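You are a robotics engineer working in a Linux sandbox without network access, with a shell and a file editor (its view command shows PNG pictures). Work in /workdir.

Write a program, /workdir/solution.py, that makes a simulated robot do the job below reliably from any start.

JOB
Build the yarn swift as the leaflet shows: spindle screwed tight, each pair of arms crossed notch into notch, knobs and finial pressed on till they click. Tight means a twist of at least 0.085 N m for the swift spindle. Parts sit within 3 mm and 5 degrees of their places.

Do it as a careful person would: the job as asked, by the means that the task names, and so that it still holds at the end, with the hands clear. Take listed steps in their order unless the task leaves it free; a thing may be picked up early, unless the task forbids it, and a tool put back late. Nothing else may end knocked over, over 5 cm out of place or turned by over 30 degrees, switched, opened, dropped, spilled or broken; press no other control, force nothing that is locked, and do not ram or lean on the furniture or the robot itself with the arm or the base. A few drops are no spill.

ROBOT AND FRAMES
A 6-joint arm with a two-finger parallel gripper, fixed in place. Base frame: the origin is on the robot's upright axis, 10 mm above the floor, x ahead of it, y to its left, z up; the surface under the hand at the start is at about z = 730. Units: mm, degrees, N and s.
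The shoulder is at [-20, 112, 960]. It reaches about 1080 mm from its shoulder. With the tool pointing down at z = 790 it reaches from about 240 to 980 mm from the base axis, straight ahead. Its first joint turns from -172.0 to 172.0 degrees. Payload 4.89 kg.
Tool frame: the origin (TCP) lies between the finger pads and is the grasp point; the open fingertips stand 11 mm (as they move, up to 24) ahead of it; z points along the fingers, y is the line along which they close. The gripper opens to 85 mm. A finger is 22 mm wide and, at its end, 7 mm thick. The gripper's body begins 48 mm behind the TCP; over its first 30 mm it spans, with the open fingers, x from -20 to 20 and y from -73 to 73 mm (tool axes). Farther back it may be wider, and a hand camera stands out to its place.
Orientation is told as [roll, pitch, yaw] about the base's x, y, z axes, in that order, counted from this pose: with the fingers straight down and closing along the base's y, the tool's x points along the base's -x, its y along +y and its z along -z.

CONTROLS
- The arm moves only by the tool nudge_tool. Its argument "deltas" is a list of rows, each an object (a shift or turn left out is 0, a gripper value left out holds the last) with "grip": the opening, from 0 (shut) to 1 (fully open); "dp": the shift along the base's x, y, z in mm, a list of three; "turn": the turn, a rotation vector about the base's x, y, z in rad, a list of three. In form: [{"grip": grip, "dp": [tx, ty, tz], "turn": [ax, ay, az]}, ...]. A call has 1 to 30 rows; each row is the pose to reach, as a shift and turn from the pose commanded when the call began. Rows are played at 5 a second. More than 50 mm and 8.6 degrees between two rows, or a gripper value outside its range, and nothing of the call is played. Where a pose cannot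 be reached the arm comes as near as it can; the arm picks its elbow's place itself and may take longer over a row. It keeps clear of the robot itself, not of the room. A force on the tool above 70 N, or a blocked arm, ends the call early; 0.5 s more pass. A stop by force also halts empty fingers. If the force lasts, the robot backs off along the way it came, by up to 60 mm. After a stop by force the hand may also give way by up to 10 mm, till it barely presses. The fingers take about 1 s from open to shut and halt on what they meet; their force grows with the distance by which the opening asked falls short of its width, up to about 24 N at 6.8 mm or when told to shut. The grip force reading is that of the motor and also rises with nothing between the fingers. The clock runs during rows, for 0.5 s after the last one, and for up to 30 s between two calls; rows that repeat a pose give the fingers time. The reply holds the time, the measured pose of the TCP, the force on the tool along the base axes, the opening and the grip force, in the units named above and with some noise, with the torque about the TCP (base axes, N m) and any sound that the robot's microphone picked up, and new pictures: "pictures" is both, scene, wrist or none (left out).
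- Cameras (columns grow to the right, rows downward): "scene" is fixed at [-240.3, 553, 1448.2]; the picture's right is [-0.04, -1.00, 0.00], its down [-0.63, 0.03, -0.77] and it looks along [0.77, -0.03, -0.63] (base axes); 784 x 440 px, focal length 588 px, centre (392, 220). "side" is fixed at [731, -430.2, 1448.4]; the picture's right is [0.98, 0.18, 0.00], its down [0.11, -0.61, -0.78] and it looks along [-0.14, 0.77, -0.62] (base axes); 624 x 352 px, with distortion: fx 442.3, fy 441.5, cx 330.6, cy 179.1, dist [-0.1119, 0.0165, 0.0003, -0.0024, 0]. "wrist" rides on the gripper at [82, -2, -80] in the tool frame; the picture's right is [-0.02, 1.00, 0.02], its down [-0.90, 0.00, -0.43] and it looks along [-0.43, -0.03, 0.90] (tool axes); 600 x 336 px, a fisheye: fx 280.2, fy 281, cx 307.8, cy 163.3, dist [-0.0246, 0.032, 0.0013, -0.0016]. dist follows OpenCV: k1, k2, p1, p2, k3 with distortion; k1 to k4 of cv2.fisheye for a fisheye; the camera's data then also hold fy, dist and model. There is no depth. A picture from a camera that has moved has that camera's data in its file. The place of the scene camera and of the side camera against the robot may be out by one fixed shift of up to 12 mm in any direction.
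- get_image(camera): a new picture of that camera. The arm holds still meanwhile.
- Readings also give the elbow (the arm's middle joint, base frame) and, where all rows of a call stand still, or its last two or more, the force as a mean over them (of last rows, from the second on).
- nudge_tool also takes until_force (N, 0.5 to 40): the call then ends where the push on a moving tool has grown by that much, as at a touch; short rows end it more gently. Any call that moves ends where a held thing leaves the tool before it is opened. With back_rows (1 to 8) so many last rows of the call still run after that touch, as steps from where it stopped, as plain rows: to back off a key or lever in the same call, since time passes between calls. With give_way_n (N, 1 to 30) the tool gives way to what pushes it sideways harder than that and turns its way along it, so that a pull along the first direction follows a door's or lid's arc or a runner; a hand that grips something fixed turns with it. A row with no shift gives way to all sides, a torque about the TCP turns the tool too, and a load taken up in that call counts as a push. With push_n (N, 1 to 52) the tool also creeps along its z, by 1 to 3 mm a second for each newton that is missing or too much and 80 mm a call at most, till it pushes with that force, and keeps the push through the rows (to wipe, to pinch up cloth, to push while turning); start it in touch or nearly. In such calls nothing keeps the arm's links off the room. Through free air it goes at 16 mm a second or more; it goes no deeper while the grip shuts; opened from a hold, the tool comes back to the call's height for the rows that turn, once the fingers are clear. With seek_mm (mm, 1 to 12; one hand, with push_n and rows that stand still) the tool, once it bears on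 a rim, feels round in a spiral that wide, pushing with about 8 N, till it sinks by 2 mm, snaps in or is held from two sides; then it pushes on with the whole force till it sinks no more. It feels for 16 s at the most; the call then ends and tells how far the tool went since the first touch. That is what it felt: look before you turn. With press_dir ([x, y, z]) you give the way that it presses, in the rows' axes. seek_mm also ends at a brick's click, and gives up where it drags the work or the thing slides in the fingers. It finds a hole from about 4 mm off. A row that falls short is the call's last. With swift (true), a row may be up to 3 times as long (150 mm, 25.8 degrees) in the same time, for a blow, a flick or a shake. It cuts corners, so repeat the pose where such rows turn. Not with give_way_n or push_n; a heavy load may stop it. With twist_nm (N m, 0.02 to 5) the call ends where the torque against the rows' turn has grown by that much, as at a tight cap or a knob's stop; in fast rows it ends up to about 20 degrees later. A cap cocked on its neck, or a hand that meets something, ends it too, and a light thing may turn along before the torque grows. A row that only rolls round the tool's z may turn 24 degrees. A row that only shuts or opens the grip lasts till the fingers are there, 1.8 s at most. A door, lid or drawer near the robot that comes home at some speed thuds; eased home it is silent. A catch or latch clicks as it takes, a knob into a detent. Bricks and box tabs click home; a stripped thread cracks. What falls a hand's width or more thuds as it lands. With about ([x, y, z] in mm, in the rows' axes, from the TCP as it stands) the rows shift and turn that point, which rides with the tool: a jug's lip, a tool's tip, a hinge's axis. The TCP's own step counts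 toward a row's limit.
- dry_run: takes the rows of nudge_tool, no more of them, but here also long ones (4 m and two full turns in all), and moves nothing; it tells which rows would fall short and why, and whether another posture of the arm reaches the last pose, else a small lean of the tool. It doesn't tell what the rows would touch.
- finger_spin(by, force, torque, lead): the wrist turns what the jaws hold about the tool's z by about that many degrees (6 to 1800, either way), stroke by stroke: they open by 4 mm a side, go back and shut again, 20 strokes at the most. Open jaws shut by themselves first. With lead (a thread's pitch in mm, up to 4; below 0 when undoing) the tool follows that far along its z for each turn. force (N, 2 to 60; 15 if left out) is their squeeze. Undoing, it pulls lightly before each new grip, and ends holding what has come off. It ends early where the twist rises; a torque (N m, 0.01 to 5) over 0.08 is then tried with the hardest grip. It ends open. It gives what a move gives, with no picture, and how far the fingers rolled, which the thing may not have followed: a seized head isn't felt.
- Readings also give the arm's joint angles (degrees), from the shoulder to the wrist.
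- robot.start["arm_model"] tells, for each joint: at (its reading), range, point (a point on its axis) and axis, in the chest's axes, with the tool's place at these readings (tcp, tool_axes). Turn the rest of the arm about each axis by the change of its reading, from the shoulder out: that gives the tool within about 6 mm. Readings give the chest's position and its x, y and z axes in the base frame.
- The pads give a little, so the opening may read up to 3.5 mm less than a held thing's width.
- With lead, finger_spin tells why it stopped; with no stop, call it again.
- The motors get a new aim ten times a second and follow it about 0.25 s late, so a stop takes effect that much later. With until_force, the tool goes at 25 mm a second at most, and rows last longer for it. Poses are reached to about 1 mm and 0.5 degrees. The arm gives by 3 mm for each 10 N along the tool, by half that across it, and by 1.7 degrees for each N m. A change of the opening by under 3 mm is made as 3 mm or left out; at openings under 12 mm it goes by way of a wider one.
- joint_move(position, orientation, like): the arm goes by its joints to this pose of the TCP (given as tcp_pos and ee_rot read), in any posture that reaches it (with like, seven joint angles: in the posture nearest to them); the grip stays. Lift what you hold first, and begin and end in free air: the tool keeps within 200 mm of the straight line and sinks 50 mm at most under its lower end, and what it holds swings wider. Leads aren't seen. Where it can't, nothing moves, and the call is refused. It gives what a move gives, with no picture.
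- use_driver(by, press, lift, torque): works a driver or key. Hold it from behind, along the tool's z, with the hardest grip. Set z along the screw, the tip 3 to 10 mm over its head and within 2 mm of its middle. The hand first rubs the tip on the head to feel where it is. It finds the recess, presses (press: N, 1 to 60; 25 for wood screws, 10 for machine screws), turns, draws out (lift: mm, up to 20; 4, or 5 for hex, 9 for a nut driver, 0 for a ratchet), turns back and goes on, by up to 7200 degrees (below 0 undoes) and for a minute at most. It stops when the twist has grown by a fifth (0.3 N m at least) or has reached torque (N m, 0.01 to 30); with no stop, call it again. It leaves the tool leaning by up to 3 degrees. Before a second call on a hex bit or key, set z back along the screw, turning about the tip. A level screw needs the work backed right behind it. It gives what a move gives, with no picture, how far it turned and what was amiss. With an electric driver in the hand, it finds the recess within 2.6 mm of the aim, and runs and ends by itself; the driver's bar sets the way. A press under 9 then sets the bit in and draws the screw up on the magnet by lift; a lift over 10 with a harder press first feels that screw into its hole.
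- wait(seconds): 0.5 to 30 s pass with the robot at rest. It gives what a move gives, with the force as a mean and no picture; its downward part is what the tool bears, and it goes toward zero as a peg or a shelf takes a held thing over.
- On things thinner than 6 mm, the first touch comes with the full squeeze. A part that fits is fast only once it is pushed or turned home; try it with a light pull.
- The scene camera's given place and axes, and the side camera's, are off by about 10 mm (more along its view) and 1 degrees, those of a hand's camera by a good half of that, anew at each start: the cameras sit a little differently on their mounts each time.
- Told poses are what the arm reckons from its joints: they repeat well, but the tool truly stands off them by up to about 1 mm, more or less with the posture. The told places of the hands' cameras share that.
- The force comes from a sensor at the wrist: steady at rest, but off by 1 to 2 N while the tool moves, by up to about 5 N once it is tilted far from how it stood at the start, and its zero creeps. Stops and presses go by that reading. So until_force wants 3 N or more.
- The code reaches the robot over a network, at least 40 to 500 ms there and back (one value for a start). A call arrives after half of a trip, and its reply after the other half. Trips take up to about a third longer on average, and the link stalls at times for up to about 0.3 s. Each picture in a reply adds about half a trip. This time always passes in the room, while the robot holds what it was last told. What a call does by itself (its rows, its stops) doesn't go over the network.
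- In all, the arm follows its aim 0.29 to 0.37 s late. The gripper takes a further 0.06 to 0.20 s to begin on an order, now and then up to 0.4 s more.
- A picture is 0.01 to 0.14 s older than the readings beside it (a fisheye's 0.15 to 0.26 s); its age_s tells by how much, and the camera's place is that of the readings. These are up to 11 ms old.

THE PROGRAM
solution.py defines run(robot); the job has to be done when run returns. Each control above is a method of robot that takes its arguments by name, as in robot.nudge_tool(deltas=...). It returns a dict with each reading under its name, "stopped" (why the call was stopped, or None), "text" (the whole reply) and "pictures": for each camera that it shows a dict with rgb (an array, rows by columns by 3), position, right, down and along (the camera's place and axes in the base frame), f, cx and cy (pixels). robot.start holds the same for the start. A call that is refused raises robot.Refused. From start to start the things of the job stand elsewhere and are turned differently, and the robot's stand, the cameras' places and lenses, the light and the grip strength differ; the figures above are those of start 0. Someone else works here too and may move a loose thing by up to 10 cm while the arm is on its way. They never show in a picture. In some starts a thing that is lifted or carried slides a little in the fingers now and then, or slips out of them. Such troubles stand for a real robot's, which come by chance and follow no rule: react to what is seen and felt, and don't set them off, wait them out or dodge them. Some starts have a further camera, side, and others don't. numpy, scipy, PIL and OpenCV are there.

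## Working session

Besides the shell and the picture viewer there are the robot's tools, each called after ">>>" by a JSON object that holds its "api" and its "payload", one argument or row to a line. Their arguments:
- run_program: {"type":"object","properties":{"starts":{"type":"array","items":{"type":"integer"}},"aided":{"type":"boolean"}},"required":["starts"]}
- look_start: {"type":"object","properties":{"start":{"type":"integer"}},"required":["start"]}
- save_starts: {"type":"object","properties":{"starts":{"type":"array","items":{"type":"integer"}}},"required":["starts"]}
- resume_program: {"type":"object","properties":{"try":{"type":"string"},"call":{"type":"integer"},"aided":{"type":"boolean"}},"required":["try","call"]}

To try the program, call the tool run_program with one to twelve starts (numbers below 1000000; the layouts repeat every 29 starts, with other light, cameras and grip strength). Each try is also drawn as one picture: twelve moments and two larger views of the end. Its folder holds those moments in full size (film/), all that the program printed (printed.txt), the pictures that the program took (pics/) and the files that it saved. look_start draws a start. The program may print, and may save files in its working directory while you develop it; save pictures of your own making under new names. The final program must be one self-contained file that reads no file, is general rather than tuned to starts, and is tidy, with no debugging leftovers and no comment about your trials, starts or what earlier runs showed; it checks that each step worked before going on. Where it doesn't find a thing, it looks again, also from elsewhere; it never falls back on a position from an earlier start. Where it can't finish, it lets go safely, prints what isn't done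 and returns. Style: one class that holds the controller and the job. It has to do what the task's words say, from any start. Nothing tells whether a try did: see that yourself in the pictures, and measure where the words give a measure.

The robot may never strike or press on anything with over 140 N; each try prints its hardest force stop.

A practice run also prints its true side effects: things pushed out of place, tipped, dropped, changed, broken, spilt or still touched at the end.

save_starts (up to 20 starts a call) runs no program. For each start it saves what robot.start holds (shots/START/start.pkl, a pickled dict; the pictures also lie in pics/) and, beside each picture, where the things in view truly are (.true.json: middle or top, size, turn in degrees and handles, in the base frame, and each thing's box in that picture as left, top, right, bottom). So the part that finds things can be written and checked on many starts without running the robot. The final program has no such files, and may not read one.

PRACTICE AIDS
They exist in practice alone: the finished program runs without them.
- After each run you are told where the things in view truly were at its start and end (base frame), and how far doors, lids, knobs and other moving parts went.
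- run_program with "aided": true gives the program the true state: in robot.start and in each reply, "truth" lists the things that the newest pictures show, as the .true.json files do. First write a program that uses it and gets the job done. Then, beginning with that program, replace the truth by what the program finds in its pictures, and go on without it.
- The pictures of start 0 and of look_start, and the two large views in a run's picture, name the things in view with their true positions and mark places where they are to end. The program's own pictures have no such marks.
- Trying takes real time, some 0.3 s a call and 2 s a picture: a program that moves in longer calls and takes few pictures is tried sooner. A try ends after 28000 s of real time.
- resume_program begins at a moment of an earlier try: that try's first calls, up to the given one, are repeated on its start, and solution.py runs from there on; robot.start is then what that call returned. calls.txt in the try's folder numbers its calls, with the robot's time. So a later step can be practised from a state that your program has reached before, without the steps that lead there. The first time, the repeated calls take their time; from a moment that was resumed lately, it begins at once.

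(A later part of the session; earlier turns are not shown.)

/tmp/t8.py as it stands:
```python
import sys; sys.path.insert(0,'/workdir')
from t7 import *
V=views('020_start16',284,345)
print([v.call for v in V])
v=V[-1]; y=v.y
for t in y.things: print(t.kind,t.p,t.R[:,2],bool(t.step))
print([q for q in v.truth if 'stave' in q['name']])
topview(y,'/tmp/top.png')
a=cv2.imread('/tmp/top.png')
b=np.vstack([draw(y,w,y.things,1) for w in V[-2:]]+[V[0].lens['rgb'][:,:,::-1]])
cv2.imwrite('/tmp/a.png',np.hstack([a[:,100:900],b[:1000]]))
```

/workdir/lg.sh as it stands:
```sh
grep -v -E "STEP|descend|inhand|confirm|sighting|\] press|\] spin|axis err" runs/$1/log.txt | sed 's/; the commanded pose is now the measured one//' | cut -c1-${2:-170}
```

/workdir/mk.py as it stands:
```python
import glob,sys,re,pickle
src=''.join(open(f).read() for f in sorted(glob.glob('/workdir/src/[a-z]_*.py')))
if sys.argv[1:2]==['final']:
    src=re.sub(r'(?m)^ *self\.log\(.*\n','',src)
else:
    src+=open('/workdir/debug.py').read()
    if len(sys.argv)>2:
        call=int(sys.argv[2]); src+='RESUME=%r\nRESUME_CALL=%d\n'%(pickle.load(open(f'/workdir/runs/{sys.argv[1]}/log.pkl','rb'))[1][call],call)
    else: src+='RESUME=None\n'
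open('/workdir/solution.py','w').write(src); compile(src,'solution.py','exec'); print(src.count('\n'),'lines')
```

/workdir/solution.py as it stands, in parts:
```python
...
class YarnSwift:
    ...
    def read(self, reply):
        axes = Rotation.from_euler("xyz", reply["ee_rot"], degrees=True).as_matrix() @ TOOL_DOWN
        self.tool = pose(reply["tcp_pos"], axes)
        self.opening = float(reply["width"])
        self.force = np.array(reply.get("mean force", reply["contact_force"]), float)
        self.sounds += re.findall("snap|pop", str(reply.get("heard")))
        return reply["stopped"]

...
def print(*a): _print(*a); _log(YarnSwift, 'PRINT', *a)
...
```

View /workdir/runs/034_start101/film.png

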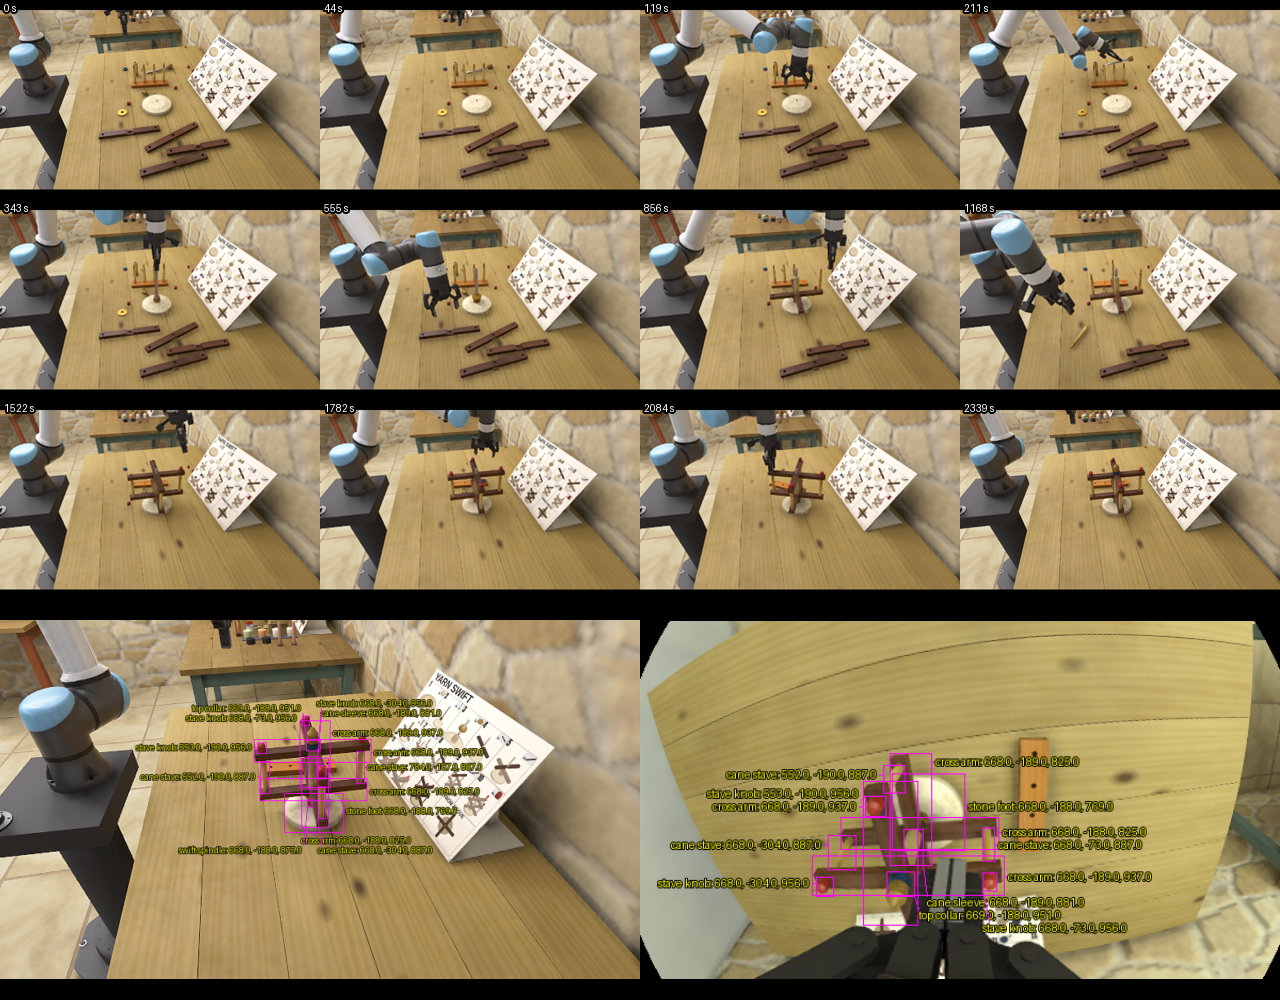

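```bash
cd /workdir; sh lg.sh 034_start101 150 | grep -v -E "\] (pushed|skew|prop)" | head -70; echo; sh lg.sh 034_start110 150 | grep -B6 -A8 "closed to"
```

```text
[50] close foot 0.77
[50] scale 0.9481 745.88 [ 7.55  1.69 -5.29] [ 0.36 -0.06 -0.56] missing [] foot [ 667.89 -187.92  745.89] 636 fo0.50 ar0.84 ar0.80 ar0.79 ar0.76 ri0.
[58] pick spi(737,168,758.4)0.77 lean 49 grasp [-18.98   0.    95.76] gap 9.0
[67]   SLID
[76] pick spi(711,307,840.9)0.80 lean 0 grasp [  0.    0.  175.8] gap 9.0
[83]   SLID
[93] !! finger_spin None the grip shut on nothing
[99] pick spi(668,-188,874.4)0.00 lean 0 grasp [  0.    0.  175.8] gap 9.0
[104] !! finger_spin None the twist at the wrist rose to the torque asked for
[110] pick rin(489,-213,749.9)0.90 lean 39 grasp [-5.01  0.   24.8 ] gap 9.0
[132] pick arm(522,-352,754.5)0.86 lean 0 grasp [-68.     0.    25.59] gap 9.0
[154] pick arm(705,-407,754.5)0.88 lean 0 grasp [-68.    -0.    -8.53] gap 9.0
[158] PRINT Setback: the fingers met something over the arm.
[165] UPDATE gone ['arm(705,-407,754.5)0.88'] new ['arm(758,-357,754.3)0.82']
[169] pick arm(758,-357,754.3)0.88 lean 0 grasp [-68.    -0.    -8.53] gap 9.0
[182] rubbed [-0.18 -0.39 -0.18] [-0.2  0.1 -0.9]
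[193] pick sle(582,137,793.7)0.71 lean 0 grasp [  0.     0.   100.49] gap 9.0
[217] pick sta(740,8,819.7)0.79 lean 0 grasp [  0.     0.   109.43] gap 9.0
[240] pick sta(569,17,819.8)0.77 lean 0 grasp [  0.     0.   109.43] gap 9.0
[263] pick sta(683,11,819.8)0.81 lean 0 grasp [  0.     0.   109.43] gap 9.0
[286] pick sta(626,14,819.6)0.78 lean 0 grasp [  0.     0.   109.43] gap 9.0
[292] !! nudge_tool thud stopped in row 10: the held thing left the tool
[293] PRINT Setback: stopped in row 10: the held thing left the tool.
[311] pick sta(612,-113,771.1)0.76 lean 30 grasp [-18.1    0.    69.78] gap 9.0
[326] pick sta(461,-370,753.1)0.71 lean 44 grasp [-18.98   0.    83.44] gap 9.0
[333] !! nudge_tool thud stopped in row 8: the held thing left the tool
[334] PRINT Setback: stopped in row 8: the held thing left the tool.
[352] pick sta(475,-370,753.2)0.67 lean 44 grasp [-18.98   0.    83.44] gap 9.0
[359] !! nudge_tool None stopped in row 20: the held thing left the tool
[360] PRINT Setback: stopped in row 20: the held thing left the tool.
[378] pick sta(525,-394,753.0)0.68 lean 44 grasp [-18.98   0.    83.44] gap 9.0
[399] pick arm(795,-480,754.5)0.85 lean 0 grasp [34.    0.   25.59] gap 9.0
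[419] pick arm(682,-540,754.5)0.87 lean 0 grasp [34.   -0.   -8.53] gap 9.0
[430] rubbed [-0.4  -0.04 -0.5 ] [ 0.1 -0.2 -1.7]
[446] pick kno(800,-49,755.8)0.82 lean 12 grasp [ 3.27  0.   27.95] gap 9.0
[470] pick kno(523,-150,755.9)0.86 lean 24 grasp [-5.85  0.   28.58] gap 9.0
[494] pick kno(961,123,755.8)0.75 lean 12 grasp [-3.27  0.   27.95] gap 9.0
[518] pick kno(946,181,755.8)0.83 lean 0 grasp [ 0.    0.   26.19] gap 9.0
[543] pick col(513,226,751.8)0.87 lean 0 grasp [ 0.    0.   24.64] gap 9.0
[563] pick fin(620,-79,759.3)0.71 lean 20 grasp [-13.92   0.     4.17] gap 9.0
[577] pick fin(630,222,759.2)0.71 lean 44 grasp [-12.6    0.    26.19] gap 9.0
[593] pick rac(655,13,755.9)0.79 lean 0 grasp [-34.     0.    23.46] gap 9.0
[629] !! nudge_tool snap 
[653] !! nudge_tool snap 
[677] !! nudge_tool snap 
[702] !! nudge_tool snap 
[714] pick rac(637,-19,755.7)0.91 lean 0 grasp [-34.     0.    23.46] gap 9.0
[731] pick fin(740,7,794.5)0.82 lean 0 grasp [ 0.    0.   25.47] gap 9.0
[750] pick col(740,8,770.8)0.83 lean 0 grasp [ 0.    0.   24.64] gap 9.0
[770] pick fin(632,222,763.9)0.68 lean 0 grasp [ 0.    0.   25.47] gap 9.0
[793] !! nudge_tool snap 
[795] PRINT The swift is built.

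[345] pick kno(522,369,751.0)0.93 lean 12 grasp [-3.27  0.   28.22] gap 9.0
[368] pick kno(471,444,751.1)0.90 lean 24 grasp [-5.85  0.   28.85] gap 9.0
[391] pick kno(393,574,751.1)0.83 lean 12 grasp [-3.27  0.   28.22] gap 9.0
[414] pick kno(188,630,751.0)0.87 lean 0 grasp [ 0.    0.   26.46] gap 9.0
[421]   SLID
[439] pick col(349,463,746.5)0.87 lean 12 grasp [ 3.    0.   26.29] gap 9.0
[443] PRINT Setback: the fingers closed to 0.0 mm on the collar.
[454] UPDATE gone ['col(349,463,746.5)0.87'] new ['col(360,530,746.6)0.86']
[458] pick col(360,530,746.6)0.86 lean 12 grasp [ 3.    0.   26.29] gap 9.0
[477] pick fin(264,708,755.0)0.72 lean 36 grasp [-13.32   0.    24.74] gap 9.0
[485]   SLID
[487]   SLID
[497] prop 215.48 32.11
[497] pick rac(399,654,751.3)0.81 lean 0 grasp [-68.     0.    22.35] gap 9.0
[509] prop 130.86 31.98
```

```bash
cd /workdir; python3 mk.py final; awk 'length>120{print FILENAME": "FNR": "length}' solution.py; grep -n -i -E "log\(|debug|pickle|open\(|print\(|TODO|start [0-9]|trial" solution.py; python3 -m pyflakes solution.py 2>&1 | head; python3 - <<'E'
import ast,re,collections
s=open('solution.py').read(); t=ast.parse(s)
names=[n.name for n in ast.walk(t) if isinstance(n,ast.FunctionDef)]
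names+=[x.id for n in t.body if isinstance(n,ast.Assign) for tt in n.targets for x in ast.walk(tt) if isinstance(x,ast.Name)]
for n in sorted(set(names)):
    if len(re.findall(r'\b%s\b'%n,s))<2: print('unused',n)
attrs=set(re.findall(r'self\.(\w+) *=',s))
for a in attrs:
    if len(re.findall(r'self\.%s\b'%a,s))<2: print('attr once',a)
print([n.name for n in ast.walk(t) if isinstance(n,ast.ClassDef)])
# unused locals
for f in ast.walk(t):
    if isinstance(f,ast.FunctionDef):
        st={x.id for x in ast.walk(f) if isinstance(x,ast.Name) and isinstance(x.ctx,ast.Store)}|{a.arg for a in f.args.args}
        ld={x.id for x in ast.walk(f) if isinstance(x,ast.Name) and isinstance(x.ctx,ast.Load)}
        u=st-ld-{'_','self'}
        if u: print(f.name,u)
E
grep -n "#" solution.py | cut -c1-150
```

```text
2193 lines
2173:                print(f"Setback: {setback}.")
2189:        print("Not done: " + ", ".join(undone) if undone else "The swift is built.")
python3.13: No module named pyflakes
unused __init__
['YarnSwift']
18:# Round parts at scale 1, as (radius, height) from the underside round to the top.
36:# The ways a thing can rest on the table, as a turn from its upright pose; the usual ones first.
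49:# Where parts stand along the rack, and how high: collar and finial are stacked on it as a prop.
54:# Round parts: the width that is held, the fingertips' height on it as it stands, and their heights as it lies.
58:# The leaflet's steps. A part's underside ends at the height "seat" over the table, after it has
59:# gone over or into something at the height "entry"; "quarter" counts the ends of the cross.
75:# How far a fit may stray from its first guess: three shifts and three turns.
80:# Brightness and two colour differences from red, green and blue.
82:# A part's tint: the first of two colour channels exceeds the second by at least this factor.
86:# The arm: where its first joint stands, and the sizes of its links.
653:    # Moving: "aim" is the pose that was commanded, "tool" the one that was measured.
731:    # Seeing: outlines of the known shapes are laid over the hand camera's pictures.
893:    # Finding: the pictures are drawn as a plan of the table and searched for each shape.
1151:    # Planning: poses and paths are checked against points on the things' surfaces.
1376:    # Keeping track of where everything is.
1539:    # Where the parts belong.
1596:    # Handling parts.
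1954:    # Pressing the knobs on. The cage rocks on its spindle under a push, so that the upper arm pries
1955:    # knobs off; each end is therefore turned over a prop of rack, collar and finial first.
2147:    # The job as a whole.
```

```bash
cd /workdir; cat ed.py; python3 mk.py final; cp solution.py /tmp/final_a.py
```

```text
import glob
def _p(f,a):
    if '.' in f: return '/workdir/'+f
    fs=[g for g in glob.glob('/workdir/src/[a-z]_*.py') if a in open(g).read()]
    own='/workdir/src/'+f+'.py'
    if own in fs: return own
    assert len(fs)==1,(a,fs); return fs[0]
def sub(f,a,b):
    f=_p(f,a); s=open(f).read(); assert s.count(a)==1,(f,a,s.count(a)); open(f,'w').write(s.replace(a,b))
def cut(f,a,b,new):
    f=_p(f,a); s=open(f).read(); i=s.index(a); j=s.index(b,i) if b else len(s); open(f,'w').write(s[:i]+new+s[j:])
2193 lines
```

>>> {"api": "run_program", "payload": {
  "starts": [117,119,120,124,128,129,131,133,135,140,141,144]
}}

```text
start 117: the program ran to its end; ended at 2113 s after 624 calls; force stops 0; side effects: none; picture: runs/035_start117/film.png
truly, at the start (base frame, mm): 
truly, at the end (base frame, mm): stone foot middle [687.0, 416.0, 765.0], turned 162.0 degrees; bearing ring middle [687.0, 416.0, 807.0], turned 80.0 degrees; cross arm middle [687.0, 416.0, 819.0], turned 168.0 degrees; cross arm middle [687.0, 416.0, 819.0], turned -99.0 degrees; cross arm middle [687.0, 416.0, 928.0], turned -12.0 degrees; cross arm middle [687.0, 416.0, 928.0], turned 81.0 degrees; cane sleeve middle [686.0, 416.0, 874.0], turned 139.0 degrees; cane stave middle [669.0, 305.0, 880.0], turned 20.0 degrees; cane stave middle [576.0, 439.0, 880.0], turned -36.0 degrees; cane stave middle [705.0, 527.0, 880.0], turned -82.0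 degrees; cane stave middle [797.0, 393.0, 880.0], turned 145.0 degrees; top collar middle [559.0, 604.0, 767.0], turned -24.0 degrees; swift spindle middle [687.0, 416.0, 868.0], turned -21.0 degrees; stave knob middle [669.0, 305.0, 948.0], turned 127.0 degrees; stave knob middle [705.0, 528.0, 948.0], turned 24.0 degrees; stave knob middle [797.0, 393.0, 948.0], turned -40.0 degrees
Setback: the hand can't get at the finial.
Setback: the hand can't get at the finial.
Setback: the hand can't get at the finial.
Setback: the hand can't get at the finial.
Setback: the hand can't get at the finial.
Setback: the hand can't get at the finial.
Setback: the hand can't get at the finial.
Setback: the hand can't get at the finial.
Not done: knobs pressed on, prop cleared away, crosses set square, collar, finial pressed on

start 119: the program ran to its end; ended at 2191 s after 700 calls; force stops 0; side effects: none; picture: runs/035_start119/film.png
truly, at the start (base frame, mm): stone foot middle [548.0, -345.0, 765.0], turned -15.0 degrees; bearing ring middle [798.0, -197.0, 747.0], turned -155.0 degrees; cross arm middle [707.0, -669.0, 752.0], turned 5.0 degrees; cross arm middle [643.0, -476.0, 752.0], turned -3.0 degrees; cross arm middle [723.0, -538.0, 752.0], turned -6.0 degrees; cross arm middle [553.0, -596.0, 752.0], turned 9.0 degrees; cane sleeve middle [491.0, 62.0, 790.0], turned 21.0 degrees; cane stave middle [660.0, -72.0, 815.0], turned 44.0 degrees; cane stave middle [714.0, -61.0, 815.0], turned -78.0 degrees; cane stave middle [769.0, -50.0, 815.0], turned -27.0 degrees; cane stave middle [823.0, -38.0, 815.0], turned -116.0 degrees; top collar middle [608.0, -233.0, 749.0], turned -20.0 degrees; swift spindle middle [610.0, 103.0, 756.0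], turned 133.0 degrees; stave knob middle [456.0, -105.0, 753.0], turned -51.0 degrees; stave knob middle [710.0, -245.0, 753.0], turned 66.0 degrees; stave knob middle [873.0, 82.0, 753.0], turned 17.0 degrees
truly, at the end (base frame, mm): stone foot middle [548.0, -345.0, 765.0], turned -15.0 degrees; bearing ring middle [548.0, -346.0, 807.0], turned -174.0 degrees; cross arm middle [548.0, -346.0, 929.0], turned -173.0 degrees; cross arm middle [548.0, -346.0, 929.0], turned -82.0 degrees; cross arm middle [547.0, -346.0, 819.0], turned 7.0 degrees; cross arm middle [548.0, -346.0, 819.0], turned -82.0 degrees; cane sleeve middle [548.0, -346.0, 874.0], turned -104.0 degrees; cane stave middle [435.0, -360.0, 881.0], turned -77.0 degrees; cane stave middle [660.0, -331.0, 881.0], turned 163.0 degrees; cane stave middle [563.0, -458.0, 881.0], turned -143.0 degrees; cane stave middle [532.0, -234.0, 881.0], turned 103.0 degrees; top collar middle [548.0, -345.0, 943.0], turned 58.0 degrees; swift spindle middle [548.0, -345.0, 869.0], turned -11.0 degrees; stave knob middle [660.0, -331.0, 948.0], turned -146.0 degrees; stave knob middle [435.0, -360.0, 948.0], turned -50.0 degrees; stave knob middle [563.0, -458.0, 948.0], turned -108.0 degrees
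Setback: stopped in row 1: the held thing left the tool; the commanded pose is now the measured one.
The swift is built.

start 120: the program ran to its end; ended at 2072 s after 691 calls; force stops 0; side effects: none; picture: runs/035_start120/film.png
truly, at the start (base frame, mm): 
truly, at the end (base frame, mm): stone foot middle [493.0, 552.0, 771.0], turned 133.0 degrees; bearing ring middle [493.0, 552.0, 814.0], turned 150.0 degrees; cross arm middle [493.0, 552.0, 827.0], turned 138.0 degrees; cross arm middle [494.0, 552.0, 827.0], turned 48.0 degrees; cross arm middle [494.0, 552.0, 939.0], turned 138.0 degrees; cross arm middle [494.0, 552.0, 939.0], turned 49.0 degrees; cane sleeve middle [494.0, 552.0, 883.0], turned 42.0 degrees; cane stave middle [580.0, 474.0, 889.0], turned 68.0 degrees; cane stave middle [417.0, 464.0, 889.0], turned -76.0 degrees; cane stave middle [407.0, 630.0, 889.0], turned 64.0 degrees; cane stave middle [570.0, 639.0, 889.0], turned -175.0 degrees; top collar middle [493.0, 553.0, 953.0], turned -113.0 degrees; swift spindle middle [493.0, 552.0, 877.0], turned 66.0 degrees; stave knob middle [417.0, 464.0, 959.0], turned -19.0 degrees; stave knob middle [580.0, 474.0, 959.0], turned 18.0 degrees; stave knob middle [407.0, 630.0, 959.0], turned -155.0 degrees
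The swift is built.

start 124: the program ran to its end; ended at 2049 s after 702 calls; force stops 0; side effects: none; picture: runs/035_start124/film.png
truly, at the start (base frame, mm): stone foot middle [601.0, 631.0, 757.0], turned 70.0 degrees; bearing ring middle [481.0, 535.0, 737.0], turned -99.0 degrees; cross arm middle [430.0, 360.0, 742.0], turned -47.0 degrees; cross arm middle [762.0, 467.0, 742.0], turned 46.0 degrees; cross arm middle [769.0, 380.0, 742.0], turned 35.0 degrees; cross arm middle [780.0, 283.0, 742.0], turned 38.0 degrees; cane sleeve middle [382.0, 489.0, 785.0], turned -112.0 degrees; cane stave middle [309.0, 594.0, 814.0], turned 148.0 degrees; cane stave middle [343.0, 647.0, 814.0], turned 38.0 degrees; cane stave middle [377.0, 701.0, 814.0], turned -21.0 degrees; cane stave middle [411.0, 754.0, 814.0], turned -154.0 degrees; top collar middle [149.0, 645.0, 739.0], turned -101.0 degrees; swift spindle middle [193.0, 740.0, 747.0], turned -88.0 degrees; stave knob middle [300.0, 857.0, 744.0], turned 69.0 degrees; stave knob middle [366.0, 812.0, 744.0], turned -109.0 degrees; stave knob middle [467.0, 609.0, 744.0], turned -1.0 degrees
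truly, at the end (base frame, mm): stone foot middle [601.0, 631.0, 757.0], turned 70.0 degrees; bearing ring middle [601.0, 630.0, 806.0], turned -93.0 degrees; cross arm middle [602.0, 630.0, 944.0], turned -38.0 degrees; cross arm middle [602.0, 630.0, 819.0], turned -129.0 degrees; cross arm middle [602.0, 630.0, 819.0], turned -39.0 degrees; cross arm middle [602.0, 630.0, 944.0], turned -129.0 degrees; cane sleeve middle [602.0, 630.0, 882.0], turned 148.0 degrees; cane stave middle [520.0, 531.0, 889.0], turned 31.0 degrees; cane stave middle [501.0, 710.0, 889.0], turned -62.0 degrees; cane stave middle [684.0, 730.0, 889.0], turned -122.0 degrees; cane stave middle [703.0, 550.0, 889.0], turned 115.0 degrees; top collar middle [601.0, 630.0, 960.0], turned -97.0 degrees; swift spindle middle [601.0, 631.0, 876.0], turned -97.0 degrees; stave knob middle [684.0, 730.0, 966.0], turned -30.0 degrees; stave knob middle [501.0, 710.0, 966.0], turned 136.0 degrees; stave knob middle [703.0, 550.0, 966.0], turned -61.0 degrees
The swift is built.

start 128: the program ran to its end; ended at 2085 s after 705 calls; force stops 0; side effects: none; picture: runs/035_start128/film.png
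truly, at the start (base frame, mm): 
truly, at the end (base frame, mm): stone foot middle [560.0, 499.0, 764.0], turned -93.0 degrees; bearing ring middle [560.0, 499.0, 809.0], turned -164.0 degrees; cross arm middle [559.0, 500.0, 822.0], turned 107.0 degrees; cross arm middle [559.0, 500.0, 822.0], turned 17.0 degrees; cross arm middle [559.0, 499.0, 939.0], turned -73.0 degrees; cross arm middle [559.0, 500.0, 939.0], turned 17.0 degrees; cane sleeve middle [559.0, 499.0, 880.0], turned 13.0 degrees; cane stave middle [443.0, 465.0, 887.0], turned -76.0 degrees; cane stave middle [675.0, 535.0, 887.0], turned 147.0 degrees; cane stave middle [523.0, 615.0, 887.0], turned -135.0 degrees; cane stave middle [594.0, 384.0, 887.0], turned -6.0 degrees; top collar middle [559.0, 499.0, 954.0], turned -101.0 degrees; swift spindle middle [560.0, 499.0, 875.0], turned -21.0 degrees; stave knob middle [523.0, 615.0, 959.0], turned -101.0 degrees; stave knob middle [675.0, 535.0, 959.0], turned -168.0 degrees; stave knob middle [594.0, 384.0, 959.0], turned -5.0 degrees
Setback: stopped in row 6: the held thing left the tool; the commanded pose is now the measured one.
The swift is built.

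start 129: the program ran to its end; ended at 2079 s after 700 calls; force stops 0; side effects: none; picture: runs/035_start129/film.png
truly, at the start (base frame, mm): 
truly, at the end (base frame, mm): stone foot middle [649.0, 520.0, 768.0], turned -124.0 degrees; bearing ring middle [649.0, 519.0, 817.0], turned -126.0 degrees; cross arm middle [650.0, 520.0, 831.0], turned -174.0 degrees; cross arm middle [650.0, 520.0, 831.0], turned 96.0 degrees; cross arm middle [650.0, 520.0, 957.0], turned -174.0 degrees; cross arm middle [650.0, 520.0, 957.0], turned 97.0 degrees; cane sleeve middle [650.0, 520.0, 894.0], turned 173.0 degrees; cane stave middle [520.0, 507.0, 901.0], turned 70.0 degrees; cane stave middle [779.0, 534.0, 901.0], turned -174.0 degrees; cane stave middle [665.0, 391.0, 901.0], turned -147.0 degrees; cane stave middle [635.0, 650.0, 901.0], turned -5.0 degrees; top collar middle [649.0, 520.0, 973.0], turned 15.0 degrees; swift spindle middle [649.0, 520.0, 888.0], turned 162.0 degrees; stave knob middle [664.0, 391.0, 979.0], turned -152.0 degrees; stave knob middle [779.0, 534.0, 979.0], turned 156.0 degrees; stave knob middle [635.0, 649.0, 979.0], turned 31.0 degrees
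Setback: stopped in row 6: the held thing left the tool; the commanded pose is now the measured one.
The swift is built.

start 131: the program ran to its end; ended at 2018 s after 718 calls; force stops 0; side effects: none; picture: runs/035_start131/film.png
truly, at the start (base frame, mm): 
truly, at the end (base frame, mm): stone foot middle [753.0, 464.0, 769.0], turned 44.0 degrees; bearing ring middle [753.0, 464.0, 815.0], turned -35.0 degrees; cross arm middle [752.0, 464.0, 947.0], turned -52.0 degrees; cross arm middle [752.0, 464.0, 828.0], turned -141.0 degrees; cross arm middle [752.0, 464.0, 828.0], turned -52.0 degrees; cross arm middle [752.0, 464.0, 947.0], turned -142.0 degrees; cane sleeve middle [752.0, 464.0, 888.0], turned -134.0 degrees; cane stave middle [676.0, 561.0, 895.0], turned -3.0 degrees; cane stave middle [656.0, 388.0, 895.0], turned -150.0 degrees; cane stave middle [849.0, 541.0, 895.0], turned 91.0 degrees; cane stave middle [829.0, 367.0, 895.0], turned -61.0 degrees; top collar middle [753.0, 464.0, 962.0], turned 109.0 degrees; swift spindle middle [753.0, 464.0, 882.0], turned -88.0 degrees; stave knob middle [849.0, 541.0, 968.0], turned 29.0 degrees; stave knob middle [656.0, 388.0, 968.0], turned -9.0 degrees; stave knob middle [676.0, 561.0, 968.0], turned -55.0 degrees
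The swift is built.

start 133: the program ran to its end; ended at 2039 s after 686 calls; force stops 0; side effects: none; picture: runs/035_start133/film.png
truly, at the start (base frame, mm): stone foot middle [747.0, 378.0, 761.0], turned -142.0 degrees; bearing ring middle [611.0, 251.0, 741.0], turned 87.0 degrees; cross arm middle [789.0, 194.0, 746.0], turned 35.0 degrees; cross arm middle [754.0, 107.0, 746.0], turned 32.0 degrees; cross arm middle [970.0, 143.0, 746.0], turned 27.0 degrees; cross arm middle [1037.0, 109.0, 746.0], turned 23.0 degrees; cane sleeve middle [364.0, 352.0, 788.0], turned -10.0 degrees; cane stave middle [536.0, 437.0, 817.0], turned 64.0 degrees; cane stave middle [587.0, 473.0, 817.0], turned -50.0 degrees; cane stave middle [639.0, 508.0, 817.0], turned -146.0 degrees; cane stave middle [690.0, 544.0, 817.0], turned 155.0 degrees; top collar middle [458.0, 457.0, 743.0], turned 116.0 degrees; swift spindle middle [517.0, 628.0, 750.0], turned -82.0 degrees; stave knob middle [577.0, 206.0, 747.0], turned 128.0 degrees; stave knob middle [756.0, 549.0, 747.0], turned 13.0 degrees; stave knob middle [547.0, 348.0, 747.0], turned 81.0 degrees
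truly, at the end (base frame, mm): stone foot middle [747.0, 378.0, 761.0], turned -142.0 degrees; bearing ring middle [747.0, 378.0, 808.0], turned 96.0 degrees; cross arm middle [748.0, 378.0, 822.0], turned -32.0 degrees; cross arm middle [748.0, 378.0, 822.0], turned -122.0 degrees; cross arm middle [748.0, 378.0, 944.0], turned 148.0 degrees; cross arm middle [748.0, 378.0, 944.0], turned 58.0 degrees; cane sleeve middle [748.0, 378.0, 883.0], turned 70.0 degrees; cane stave middle [815.0, 486.0, 890.0], turned 140.0 degrees; cane stave middle [855.0, 311.0, 890.0], turned 19.0 degrees; cane stave middle [641.0, 446.0, 890.0], turned -62.0 degrees; cane stave middle [681.0, 271.0, 890.0], turned -120.0 degrees; top collar middle [747.0, 379.0, 960.0], turned 71.0 degrees; swift spindle middle [747.0, 378.0, 877.0], turned -40.0 degrees; stave knob middle [855.0, 311.0, 966.0], turned -142.0 degrees; stave knob middle [815.0, 486.0, 966.0], turned 58.0 degrees; stave knob middle [641.0, 446.0, 966.0], turned 172.0 degrees
The swift is built.

start 135: the program ran to its end; ended at 2399 s after 759 calls; force stops 0; side effects: none; picture: runs/035_start135/film.png
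truly, at the start (base frame, mm): 
truly, at the end (base frame, mm): stone foot middle [494.0, 519.0, 769.0], turned 45.0 degrees; bearing ring middle [494.0, 519.0, 814.0], turned 156.0 degrees; cross arm middle [494.0, 519.0, 827.0], turned -42.0 degrees; cross arm middle [494.0, 519.0, 827.0], turned 49.0 degrees; cross arm middle [494.0, 519.0, 944.0], turned 138.0 degrees; cross arm middle [494.0, 519.0, 944.0], turned 49.0 degrees; cane sleeve middle [494.0, 519.0, 885.0], turned -74.0 degrees; cane stave middle [573.0, 609.0, 892.0], turned 80.0 degrees; cane stave middle [584.0, 438.0, 892.0], turned 64.0 degrees; cane stave middle [403.0, 599.0, 892.0], turned -39.0 degrees; cane stave middle [414.0, 427.0, 892.0], turned -177.0 degrees; top collar middle [494.0, 519.0, 959.0], turned 98.0 degrees; swift spindle middle [494.0, 519.0, 880.0], turned 136.0 degrees; stave knob middle [414.0, 428.0, 964.0], turned 85.0 degrees; stave knob middle [573.0, 609.0, 964.0], turned 164.0 degrees; stave knob middle [403.0, 599.0, 964.0], turned -90.0 degrees
Setback: stopped in row 7: the held thing left the tool; the commanded pose is now the measured one.
Setback: the knob is no longer where it was seen.
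The swift is built.

start 140: the program ran to its end; ended at 2192 s after 659 calls; force stops 0; side effects: none; picture: runs/035_start140/film.png
truly, at the start (base frame, mm): 
truly, at the end (base frame, mm): stone foot middle [430.0, 360.0, 758.0], turned -114.0 degrees; bearing ring middle [430.0, 359.0, 805.0], turned -114.0 degrees; cross arm middle [430.0, 361.0, 818.0], turned -94.0 degrees; cross arm middle [431.0, 360.0, 818.0], turned -3.0 degrees; cross arm middle [430.0, 360.0, 939.0], turned -94.0 degrees; cross arm middle [431.0, 360.0, 939.0], turned -4.0 degrees; cane sleeve middle [431.0, 360.0, 879.0], turned 130.0 degrees; cane stave middle [422.0, 236.0, 886.0], turned -27.0 degrees; cane stave middle [438.0, 485.0, 886.0], turned -69.0 degrees; cane stave middle [555.0, 353.0, 886.0], turned 113.0 degrees; cane stave middle [306.0, 368.0, 886.0], turned -14.0 degrees; top collar middle [430.0, 360.0, 954.0], turned -129.0 degrees; swift spindle middle [430.0, 360.0, 873.0], turned -175.0 degrees; stave knob middle [306.0, 368.0, 960.0], turned -175.0 degrees; stave knob middle [422.0, 236.0, 960.0], turned -160.0 degrees; stave knob middle [438.0, 485.0, 960.0], turned -160.0 degrees
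The swift is built.

start 141: the program ran to its end; ended at 1960 s after 686 calls; force stops 0; side effects: none; picture: runs/035_start141/film.png
truly, at the start (base frame, mm): 
truly, at the end (base frame, mm): stone foot middle [777.0, 480.0, 757.0], turned 113.0 degrees; bearing ring middle [778.0, 480.0, 804.0], turned -52.0 degrees; cross arm middle [778.0, 480.0, 817.0], turned -18.0 degrees; cross arm middle [778.0, 480.0, 817.0], turned 71.0 degrees; cross arm middle [778.0, 480.0, 938.0], turned 161.0 degrees; cross arm middle [778.0, 480.0, 938.0], turned 72.0 degrees; cane sleeve middle [778.0, 480.0, 878.0], turned -46.0 degrees; cane stave middle [817.0, 598.0, 885.0], turned 33.0 degrees; cane stave middle [738.0, 362.0, 885.0], turned -21.0 degrees; cane stave middle [896.0, 440.0, 885.0], turned -48.0 degrees; cane stave middle [660.0, 520.0, 885.0], turned 96.0 degrees; top collar middle [777.0, 479.0, 953.0], turned 39.0 degrees; swift spindle middle [777.0, 480.0, 872.0], turned -60.0 degrees; stave knob middle [817.0, 598.0, 959.0], turned -175.0 degrees; stave knob middle [660.0, 520.0, 959.0], turned 138.0 degrees; stave knob middle [896.0, 440.0, 959.0], turned -132.0 degrees
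Setback: the fingers closed to 0.0 mm on the finial.
The swift is built.

start 144: the program ran to its end; ended at 2209 s after 719 calls; force stops 0; side effects: none; picture: runs/035_start144/film.png
truly, at the start (base frame, mm): 
truly, at the end (base frame, mm): stone foot middle [484.0, 519.0, 759.0], turned 3.0 degrees; bearing ring middle [484.0, 518.0, 807.0], turned -77.0 degrees; cross arm middle [484.0, 519.0, 943.0], turned -87.0 degrees; cross arm middle [483.0, 519.0, 943.0], turned 4.0 degrees; cross arm middle [484.0, 519.0, 820.0], turned 94.0 degrees; cross arm middle [484.0, 519.0, 820.0], turned 4.0 degrees; cane sleeve middle [484.0, 519.0, 882.0], turned 152.0 degrees; cane stave middle [476.0, 646.0, 889.0], turned -93.0 degrees; cane stave middle [357.0, 511.0, 889.0], turned 162.0 degrees; cane stave middle [611.0, 528.0, 889.0], turned 15.0 degrees; cane stave middle [492.0, 392.0, 889.0], turned 4.0 degrees; top collar middle [484.0, 519.0, 959.0], turned -146.0 degrees; swift spindle middle [484.0, 519.0, 876.0], turned -91.0 degrees; stave knob middle [611.0, 528.0, 965.0], turned -72.0 degrees; stave knob middle [357.0, 511.0, 965.0], turned 48.0 degrees; stave knob middle [492.0, 392.0, 965.0], turned -35.0 degrees
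Setback: the fingers closed to 0.0 mm on the spindle.
Setback: the foot is no longer where it was seen.
The swift is built.
```

View /workdir/runs/035_start117/film.png

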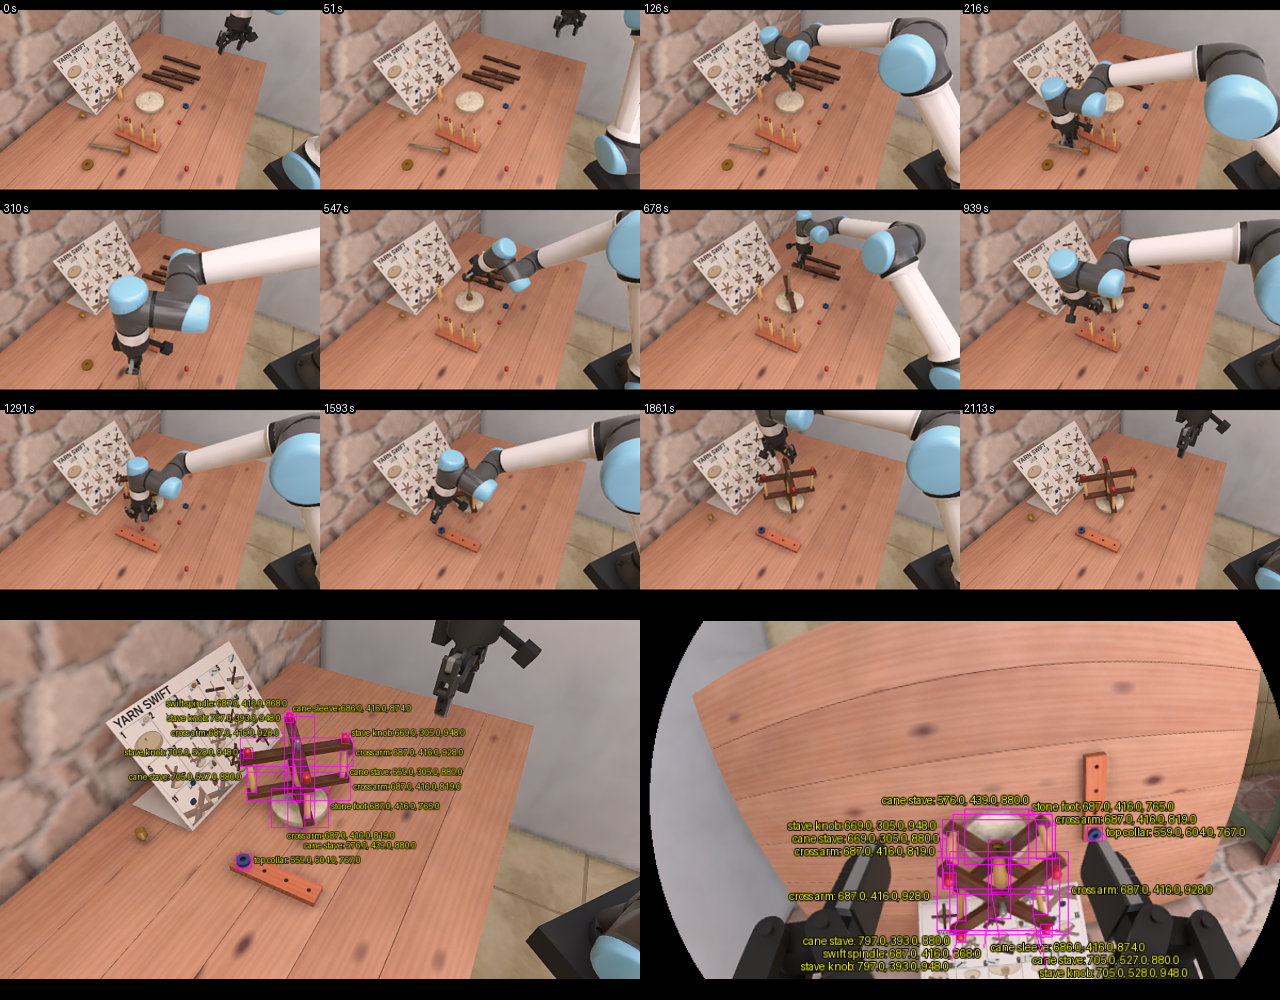

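```bash
cd /workdir; ls runs/035_start117 runs/035_start117/pics | head -20; ls runs/035_start117/pics | wc -l; tail -30 runs/035_start117/calls.txt | cut -c1-140; cat t7.py t8.py t5.py; ls runs | grep -E "start(1|30|59|88)$"
```

```text
runs/035_start117:
calls.txt
film
film.png
pics
printed.txt
solution.py

runs/035_start117/pics:
000_scene.json
000_scene.png
000_side.json
000_side.png
000_wrist.json
000_wrist.png
002_wrist.json
002_wrist.png
005_wrist.json
005_wrist.png
007_wrist.json
446
595 2009.1 s get_image
596 2015.0 s nudge_tool
597 2015.3 s get_image
598 2022.9 s nudge_tool
599 2024.3 s nudge_tool
600 2024.6 s get_image
601 2029.0 s nudge_tool
602 2029.4 s get_image
603 2038.5 s nudge_tool
604 2041.1 s nudge_tool
605 2046.9 s nudge_tool
606 2047.2 s get_image
607 2054.6 s nudge_tool
608 2055.0 s get_image
609 2060.1 s nudge_tool
610 2060.8 s get_image
611 2067.9 s nudge_tool
612 2069.1 s nudge_tool
613 2069.5 s get_image
614 2076.2 s nudge_tool
615 2076.7 s get_image
616 2082.7 s nudge_tool
617 2083.1 s get_image
618 2090.6 s nudge_tool
619 2092.0 s nudge_tool
620 2092.4 s get_image
621 2096.8 s nudge_tool
622 2097.1 s get_image
623 2111.6 s nudge_tool
624 2112.7 s nudge_tool
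from t6 import *
import os
def views(run,c0,c1,held=False):
    L,S=pickle.load(open(f'/workdir/runs/{run}/log.pkl','rb'))
    files=sorted(glob.glob(f'/workdir/runs/{run}/pics/*_wrist.png'),key=lambda f:int(os.path.basename(f).split('_')[0]))
    files=files[-len(L):]
    V=[]
    for l,f in zip(L,files):
        if c0<=l['call']<=c1 and (not held or pickle.loads(l['state'])['held']):
            y=blank(); vars(y).update(pickle.loads(l['state'])); y.names=itertools.count(10**6); y.log=print
            for t in y.things: t.step = t.step and next((s for s in STEPS if (s.kind,s.seat,s.quarter)==(t.step.kind,t.step.seat,t.step.quarter)),t.step)
            c=dict(l['c']); c['rgb']=cv2.imread(f)[:,:,::-1].copy()
            v=y.view_of(c); v.truth=l['truth']; v.call=l['call']; v.y=y; v.file=f; y.view=v; V.append(v)
    return V
if __name__=='__main__':
    V=views(sys.argv[1],int(sys.argv[2]),int(sys.argv[3]))
    print([(v.call,v.file[-13:]) for v in V])
    ims=[]
    for v in V[:6]:
        y=v.y; c=project(v,y.axis()+205*y.scale*UP).round().astype(int)
        im=cv2.copyMakeBorder(v.lens['rgb'][:,:,::-1],60,60,60,60,0)[c[1]:c[1]+120,c[0]:c[0]+120]
        ims.append(cv2.resize(im,None,fx=3.3,fy=3.3,interpolation=cv2.INTER_CUBIC))
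    cv2.imwrite('/tmp/a.png',np.vstack([np.hstack(ims[:3]),np.hstack(ims[3:6])]))
    for q in V[-1].truth:
        if 'arm' in q['name'] or 'stave' in q['name'] or 'sleeve' in q['name'] or 'spindle' in q['name']: print({k:q[k] for k in q if k not in ('box','size')})
# offline replay of explore on logged pictures
from t7 import *
def replay(run):
    V=views(run,0,120)
    y=blank(); y0=V[0].y
    y.facing=y0.facing; y.setbacks=0; y.top=None; y.log=print; y.fast=set()
    it=iter(V)
    def snap():
        v=next(it); y.tool=y.aim=v.tool; y.opening=v.opening; y.view=y.view_of(v.lens); y.view.truth=v.truth; return y.view
    y.snap=snap; y.tool=y.aim=V[0].tool; y.opening=85
    y.travel=lambda *a:None
    y.look_closer=lambda d: print('closer',[(t.kind,round(t.score,2)) for t in d if y.missing(t.kind)])
    try: y.explore()
    except Setback as e: print('SETBACK',e)
    print(run,y.scale,y.table,y.mount.p,np.degrees(twist_of(y.mount.R)),[k for k in RESTS if y.missing(k)])
    T={(q['name'],tuple(q['centre'])) for v in V[:24] for q in v.truth or []}
    if T: print(' '.join('%s %.1f/%.2f'%(t.kind[:3],min(np.linalg.norm(middle(t)-c) for n,c in T),t.score) for t in y.things))
    return y
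if __name__=='__main__':
    for r in sys.argv[1:]: replay(r)
# offline planning rehearsal (no physics, perfect vision)
from t7 import *
def ghost(y,out):
    y.log=lambda *a:0; y.sounds=[]; y.rack_home=None; y.lash=5.5; y.setbacks=0
    if not isinstance(getattr(y,'fast',None),set): y.fast=set()
    y.force=np.zeros(3); y.robot=Record(Refused=KeyError)
    cam=compose(inverse(y.view.tool),y.view)
    def play(poses,opening=None,touch=None):
        y.aim=y.tool=poses[-1]
        if opening is not None: y.opening=opening or y.width
        return False
    def snap():
        v=moved(y.view,compose(y.tool,cam)); v.tool=y.tool; y.view=v; return v
    def rate(t,*a):
        t=moved(t,t); t.score=.8; t.shown=100; return t
    co=y.close_on
    def close_on(p):
        y.width=p.grasp.width
        out.append('%s:%d/%d%s'%(p.thing.kind[:2],lean(p.hover),lean(compose(getattr(p,'place',p.thing),p.grasp)),'' if p.opening-p.grasp.width>17 else 'g%.0f'%((p.opening-p.grasp.width)/2)))
        t=co(p); y.width=0; return t
    def press(t):
        q=y.hover_over(t,fingertips_at(tip_of(t))[1],0.); out.append('P%d'%lean(q)); y.fast.add(t.name); y.rise(25)
    def descend(place,beyond=1): y.glide(y.tool_for(place)); return 0
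    def screw(s,b): y.fast.add(s.name); y.grip(45); y.rise(60)
    sr=y.slide_rack
    def slide_rack(g):
        a=y.the('rack'); sr(g); b=y.the('rack'); out.append('slid%d/%d'%(apart(a.p,b.p),angle(a.R[:,0],b.R[:,0])))
    sh=y.shove
    def shove(t): out.append('SHOVE'); sh(t)
    tc=y.turn_cage
    def turn_cage(d):
        if abs(d)>=3: out.append('T%d'%d)
        tc(d)
    y.width=0; y.turn_cage=turn_cage
    vars(y).update(play=play,snap=snap,rate=rate,fit=rate,update=lambda*a:0,gauge=lambda*a:0,settle=lambda*a:0,has_slid=lambda:setattr(y.held,'astray',False),close_on=close_on,press=press,descend=descend,screw=screw,slide_rack=slide_rack,shove=shove)
def layout(st):
    if isinstance(st,str):
        L,S=pickle.load(open(f'/workdir/runs/{st}/log.pkl','rb')); c=min(S); y=state(st,c); y.view=views(st,c-3,c)[-1]
        if not os.path.exists(f'/tmp/leaf{st}.pkl'):
            V=views(st,c-51,c); y.setbacks=0; y.things=[t for t in y.things if t.kind!='leaflet']
            for v in V: y.mount_camera(v)
            pickle.dump(y.find_leaflet(y.table_plan(V),y.facing),open(f'/tmp/leaf{st}.pkl','wb'))
        y.things=[t for t in y.things if t.kind!='leaflet']+[pickle.load(open(f'/tmp/leaf{st}.pkl','rb'))]; y.things[-1].name=-1
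        if st=='026_start30':
            y.things=[t for t in y.things if t.kind!='finial']; t=pickle.load(open('/tmp/fin30.pkl','rb')); t.name=-5; y.note(t)
        return y
    y=blank(); y.things,y.mount,y.scale,y.table,y.top=pickle.load(open(f'/tmp/all{st}.pkl','rb')); y.calibrated=True; V=load(y,f'009_start{st}'); y.names=itertools.count(10000)
    for t in y.things: t.step=None
    y.facing=bearing(V[2].tool.p); y.view=V[-1]; y.aim=y.tool
    if y.missing('finial'): y.note(y.resting('finial',(Y,90),0,polar(y.facing+35,700,0)))
    return y
if __name__=='__main__':
  for st in sys.argv[1:]:
    y=layout(int(st) if st.isdigit() else st); out=[]; ghost(y,out); t0=time.time()
    y.cross_yaw=y.roomy_yaw=y.choose_cross_yaw(); out.append('r%d yaw %d (%ds)'%(apart(y.foot().p,LINKS.base),y.cross_yaw-bearing(y.foot().p),time.time()-t0))
    try:
        for s in STEPS:
            if s.kind=='collar':
                out.append('|'); y.press_knobs(); y.clear_prop(); y.square_crosses(); y.turn_cage(2.5); out.append('|')
            y.build(s)
        y.withdraw()
    except Setback as e: out.append('FAIL '+str(e)); topview(y,f'/tmp/fail{st}.png')
    print(st,round(time.time()-t0),*out,flush=True)
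009_start1
026_start30
030_start59
033_start88
```

```bash
cd /workdir; python3 mk.py; echo "ONLY_EXPLORE=1" >> solution.py; cat t6.py; ls /tmp/*.pkl | wc -l
```

```text
2300 lines
from dev import *
np.set_printoptions(suppress=True, precision=2, linewidth=200)
def state(run,call):
    L,S=pickle.load(open(f'/workdir/runs/{run}/log.pkl','rb'))
    y=blank(); vars(y).update(pickle.loads(S[call])); y.names=itertools.count(10**6)
    for t in y.things: t.step = t.step and STEPS[STEPS.index(t.step)]
    y.log=print
    return y
def topview(y,fn,extra=()):
    im=np.full((1000,1000,3),255,np.uint8)
    c=y.foot().p
    def px(p): return np.int32(np.c_[500-(p[:,1]-c[1]),500-(p[:,0]-c[0])])
    cv2.polylines(im,[px(np.c_[y.top,0*y.top[:,0]])],True,(0,0,0))
    for t in list(y.things)+list(extra):
        for u in px(world(t,skin(t.kind))): cv2.circle(im,tuple(map(int,u)),1,(0,0,255) if any(t is e for e in extra) else (200,100,0),-1)
    cv2.imwrite(fn,im)
if __name__=='__main__':
    y=state('021_start5',512)
    for t in y.things: print(t.kind,t.p,bool(t.step))
    rack=y.the('rack'); axis=y.axis(); tip=y.the('finial').p
    print(y.stacked('finial')!=[], y.inset(rack.p))
    goals=[]
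    for toward in range(0, 360, 12):
        target = axis + turn(UP, toward) @ X * PROP_REACH * y.scale
        reach = fingertips_at(target + 240 * y.scale * UP)[0]
        for slant in range(-72, 73, 12):
            degrees = wrap(toward + slant - heading(rack.p - tip))
            goal = shifted(spun(rack, turn(UP, degrees), tip), (target - tip) * [1, 1, 0])
            if y.inset(goal.p) > RACK.half:
                goals.append((reach + apart(goal.p, rack.p) / 200 + abs(degrees) / 120, goal))
    print(len(goals), sorted(g[0] for g in goals)[:5])
    for c,g in sorted(grasps(rack),key=lambda p:p[0])[:30]:
        print(round(c,2),g.p,y.pick_plan(rack,g,10,cloud_of(y.others(rack)))[0])
    topview(y,'/tmp/top.png')
    t0=time.time(); p=y.slide_plan(rack,goals); print(time.time()-t0, p and (p.grasp.p,p.place.p,p.opening))
    topview(y,'/tmp/top.png',[p.place])
79
```

>>> {"api": "run_program", "payload": {
  "starts": [117],
  "aided": true
}}

```text
start 117: the program ran to its end; ended at 181 s after 51 calls; force stops 0; side effects: none; picture: runs/036_start117/film.png
truly, at the start (base frame, mm): 
truly, at the end (base frame, mm):
```

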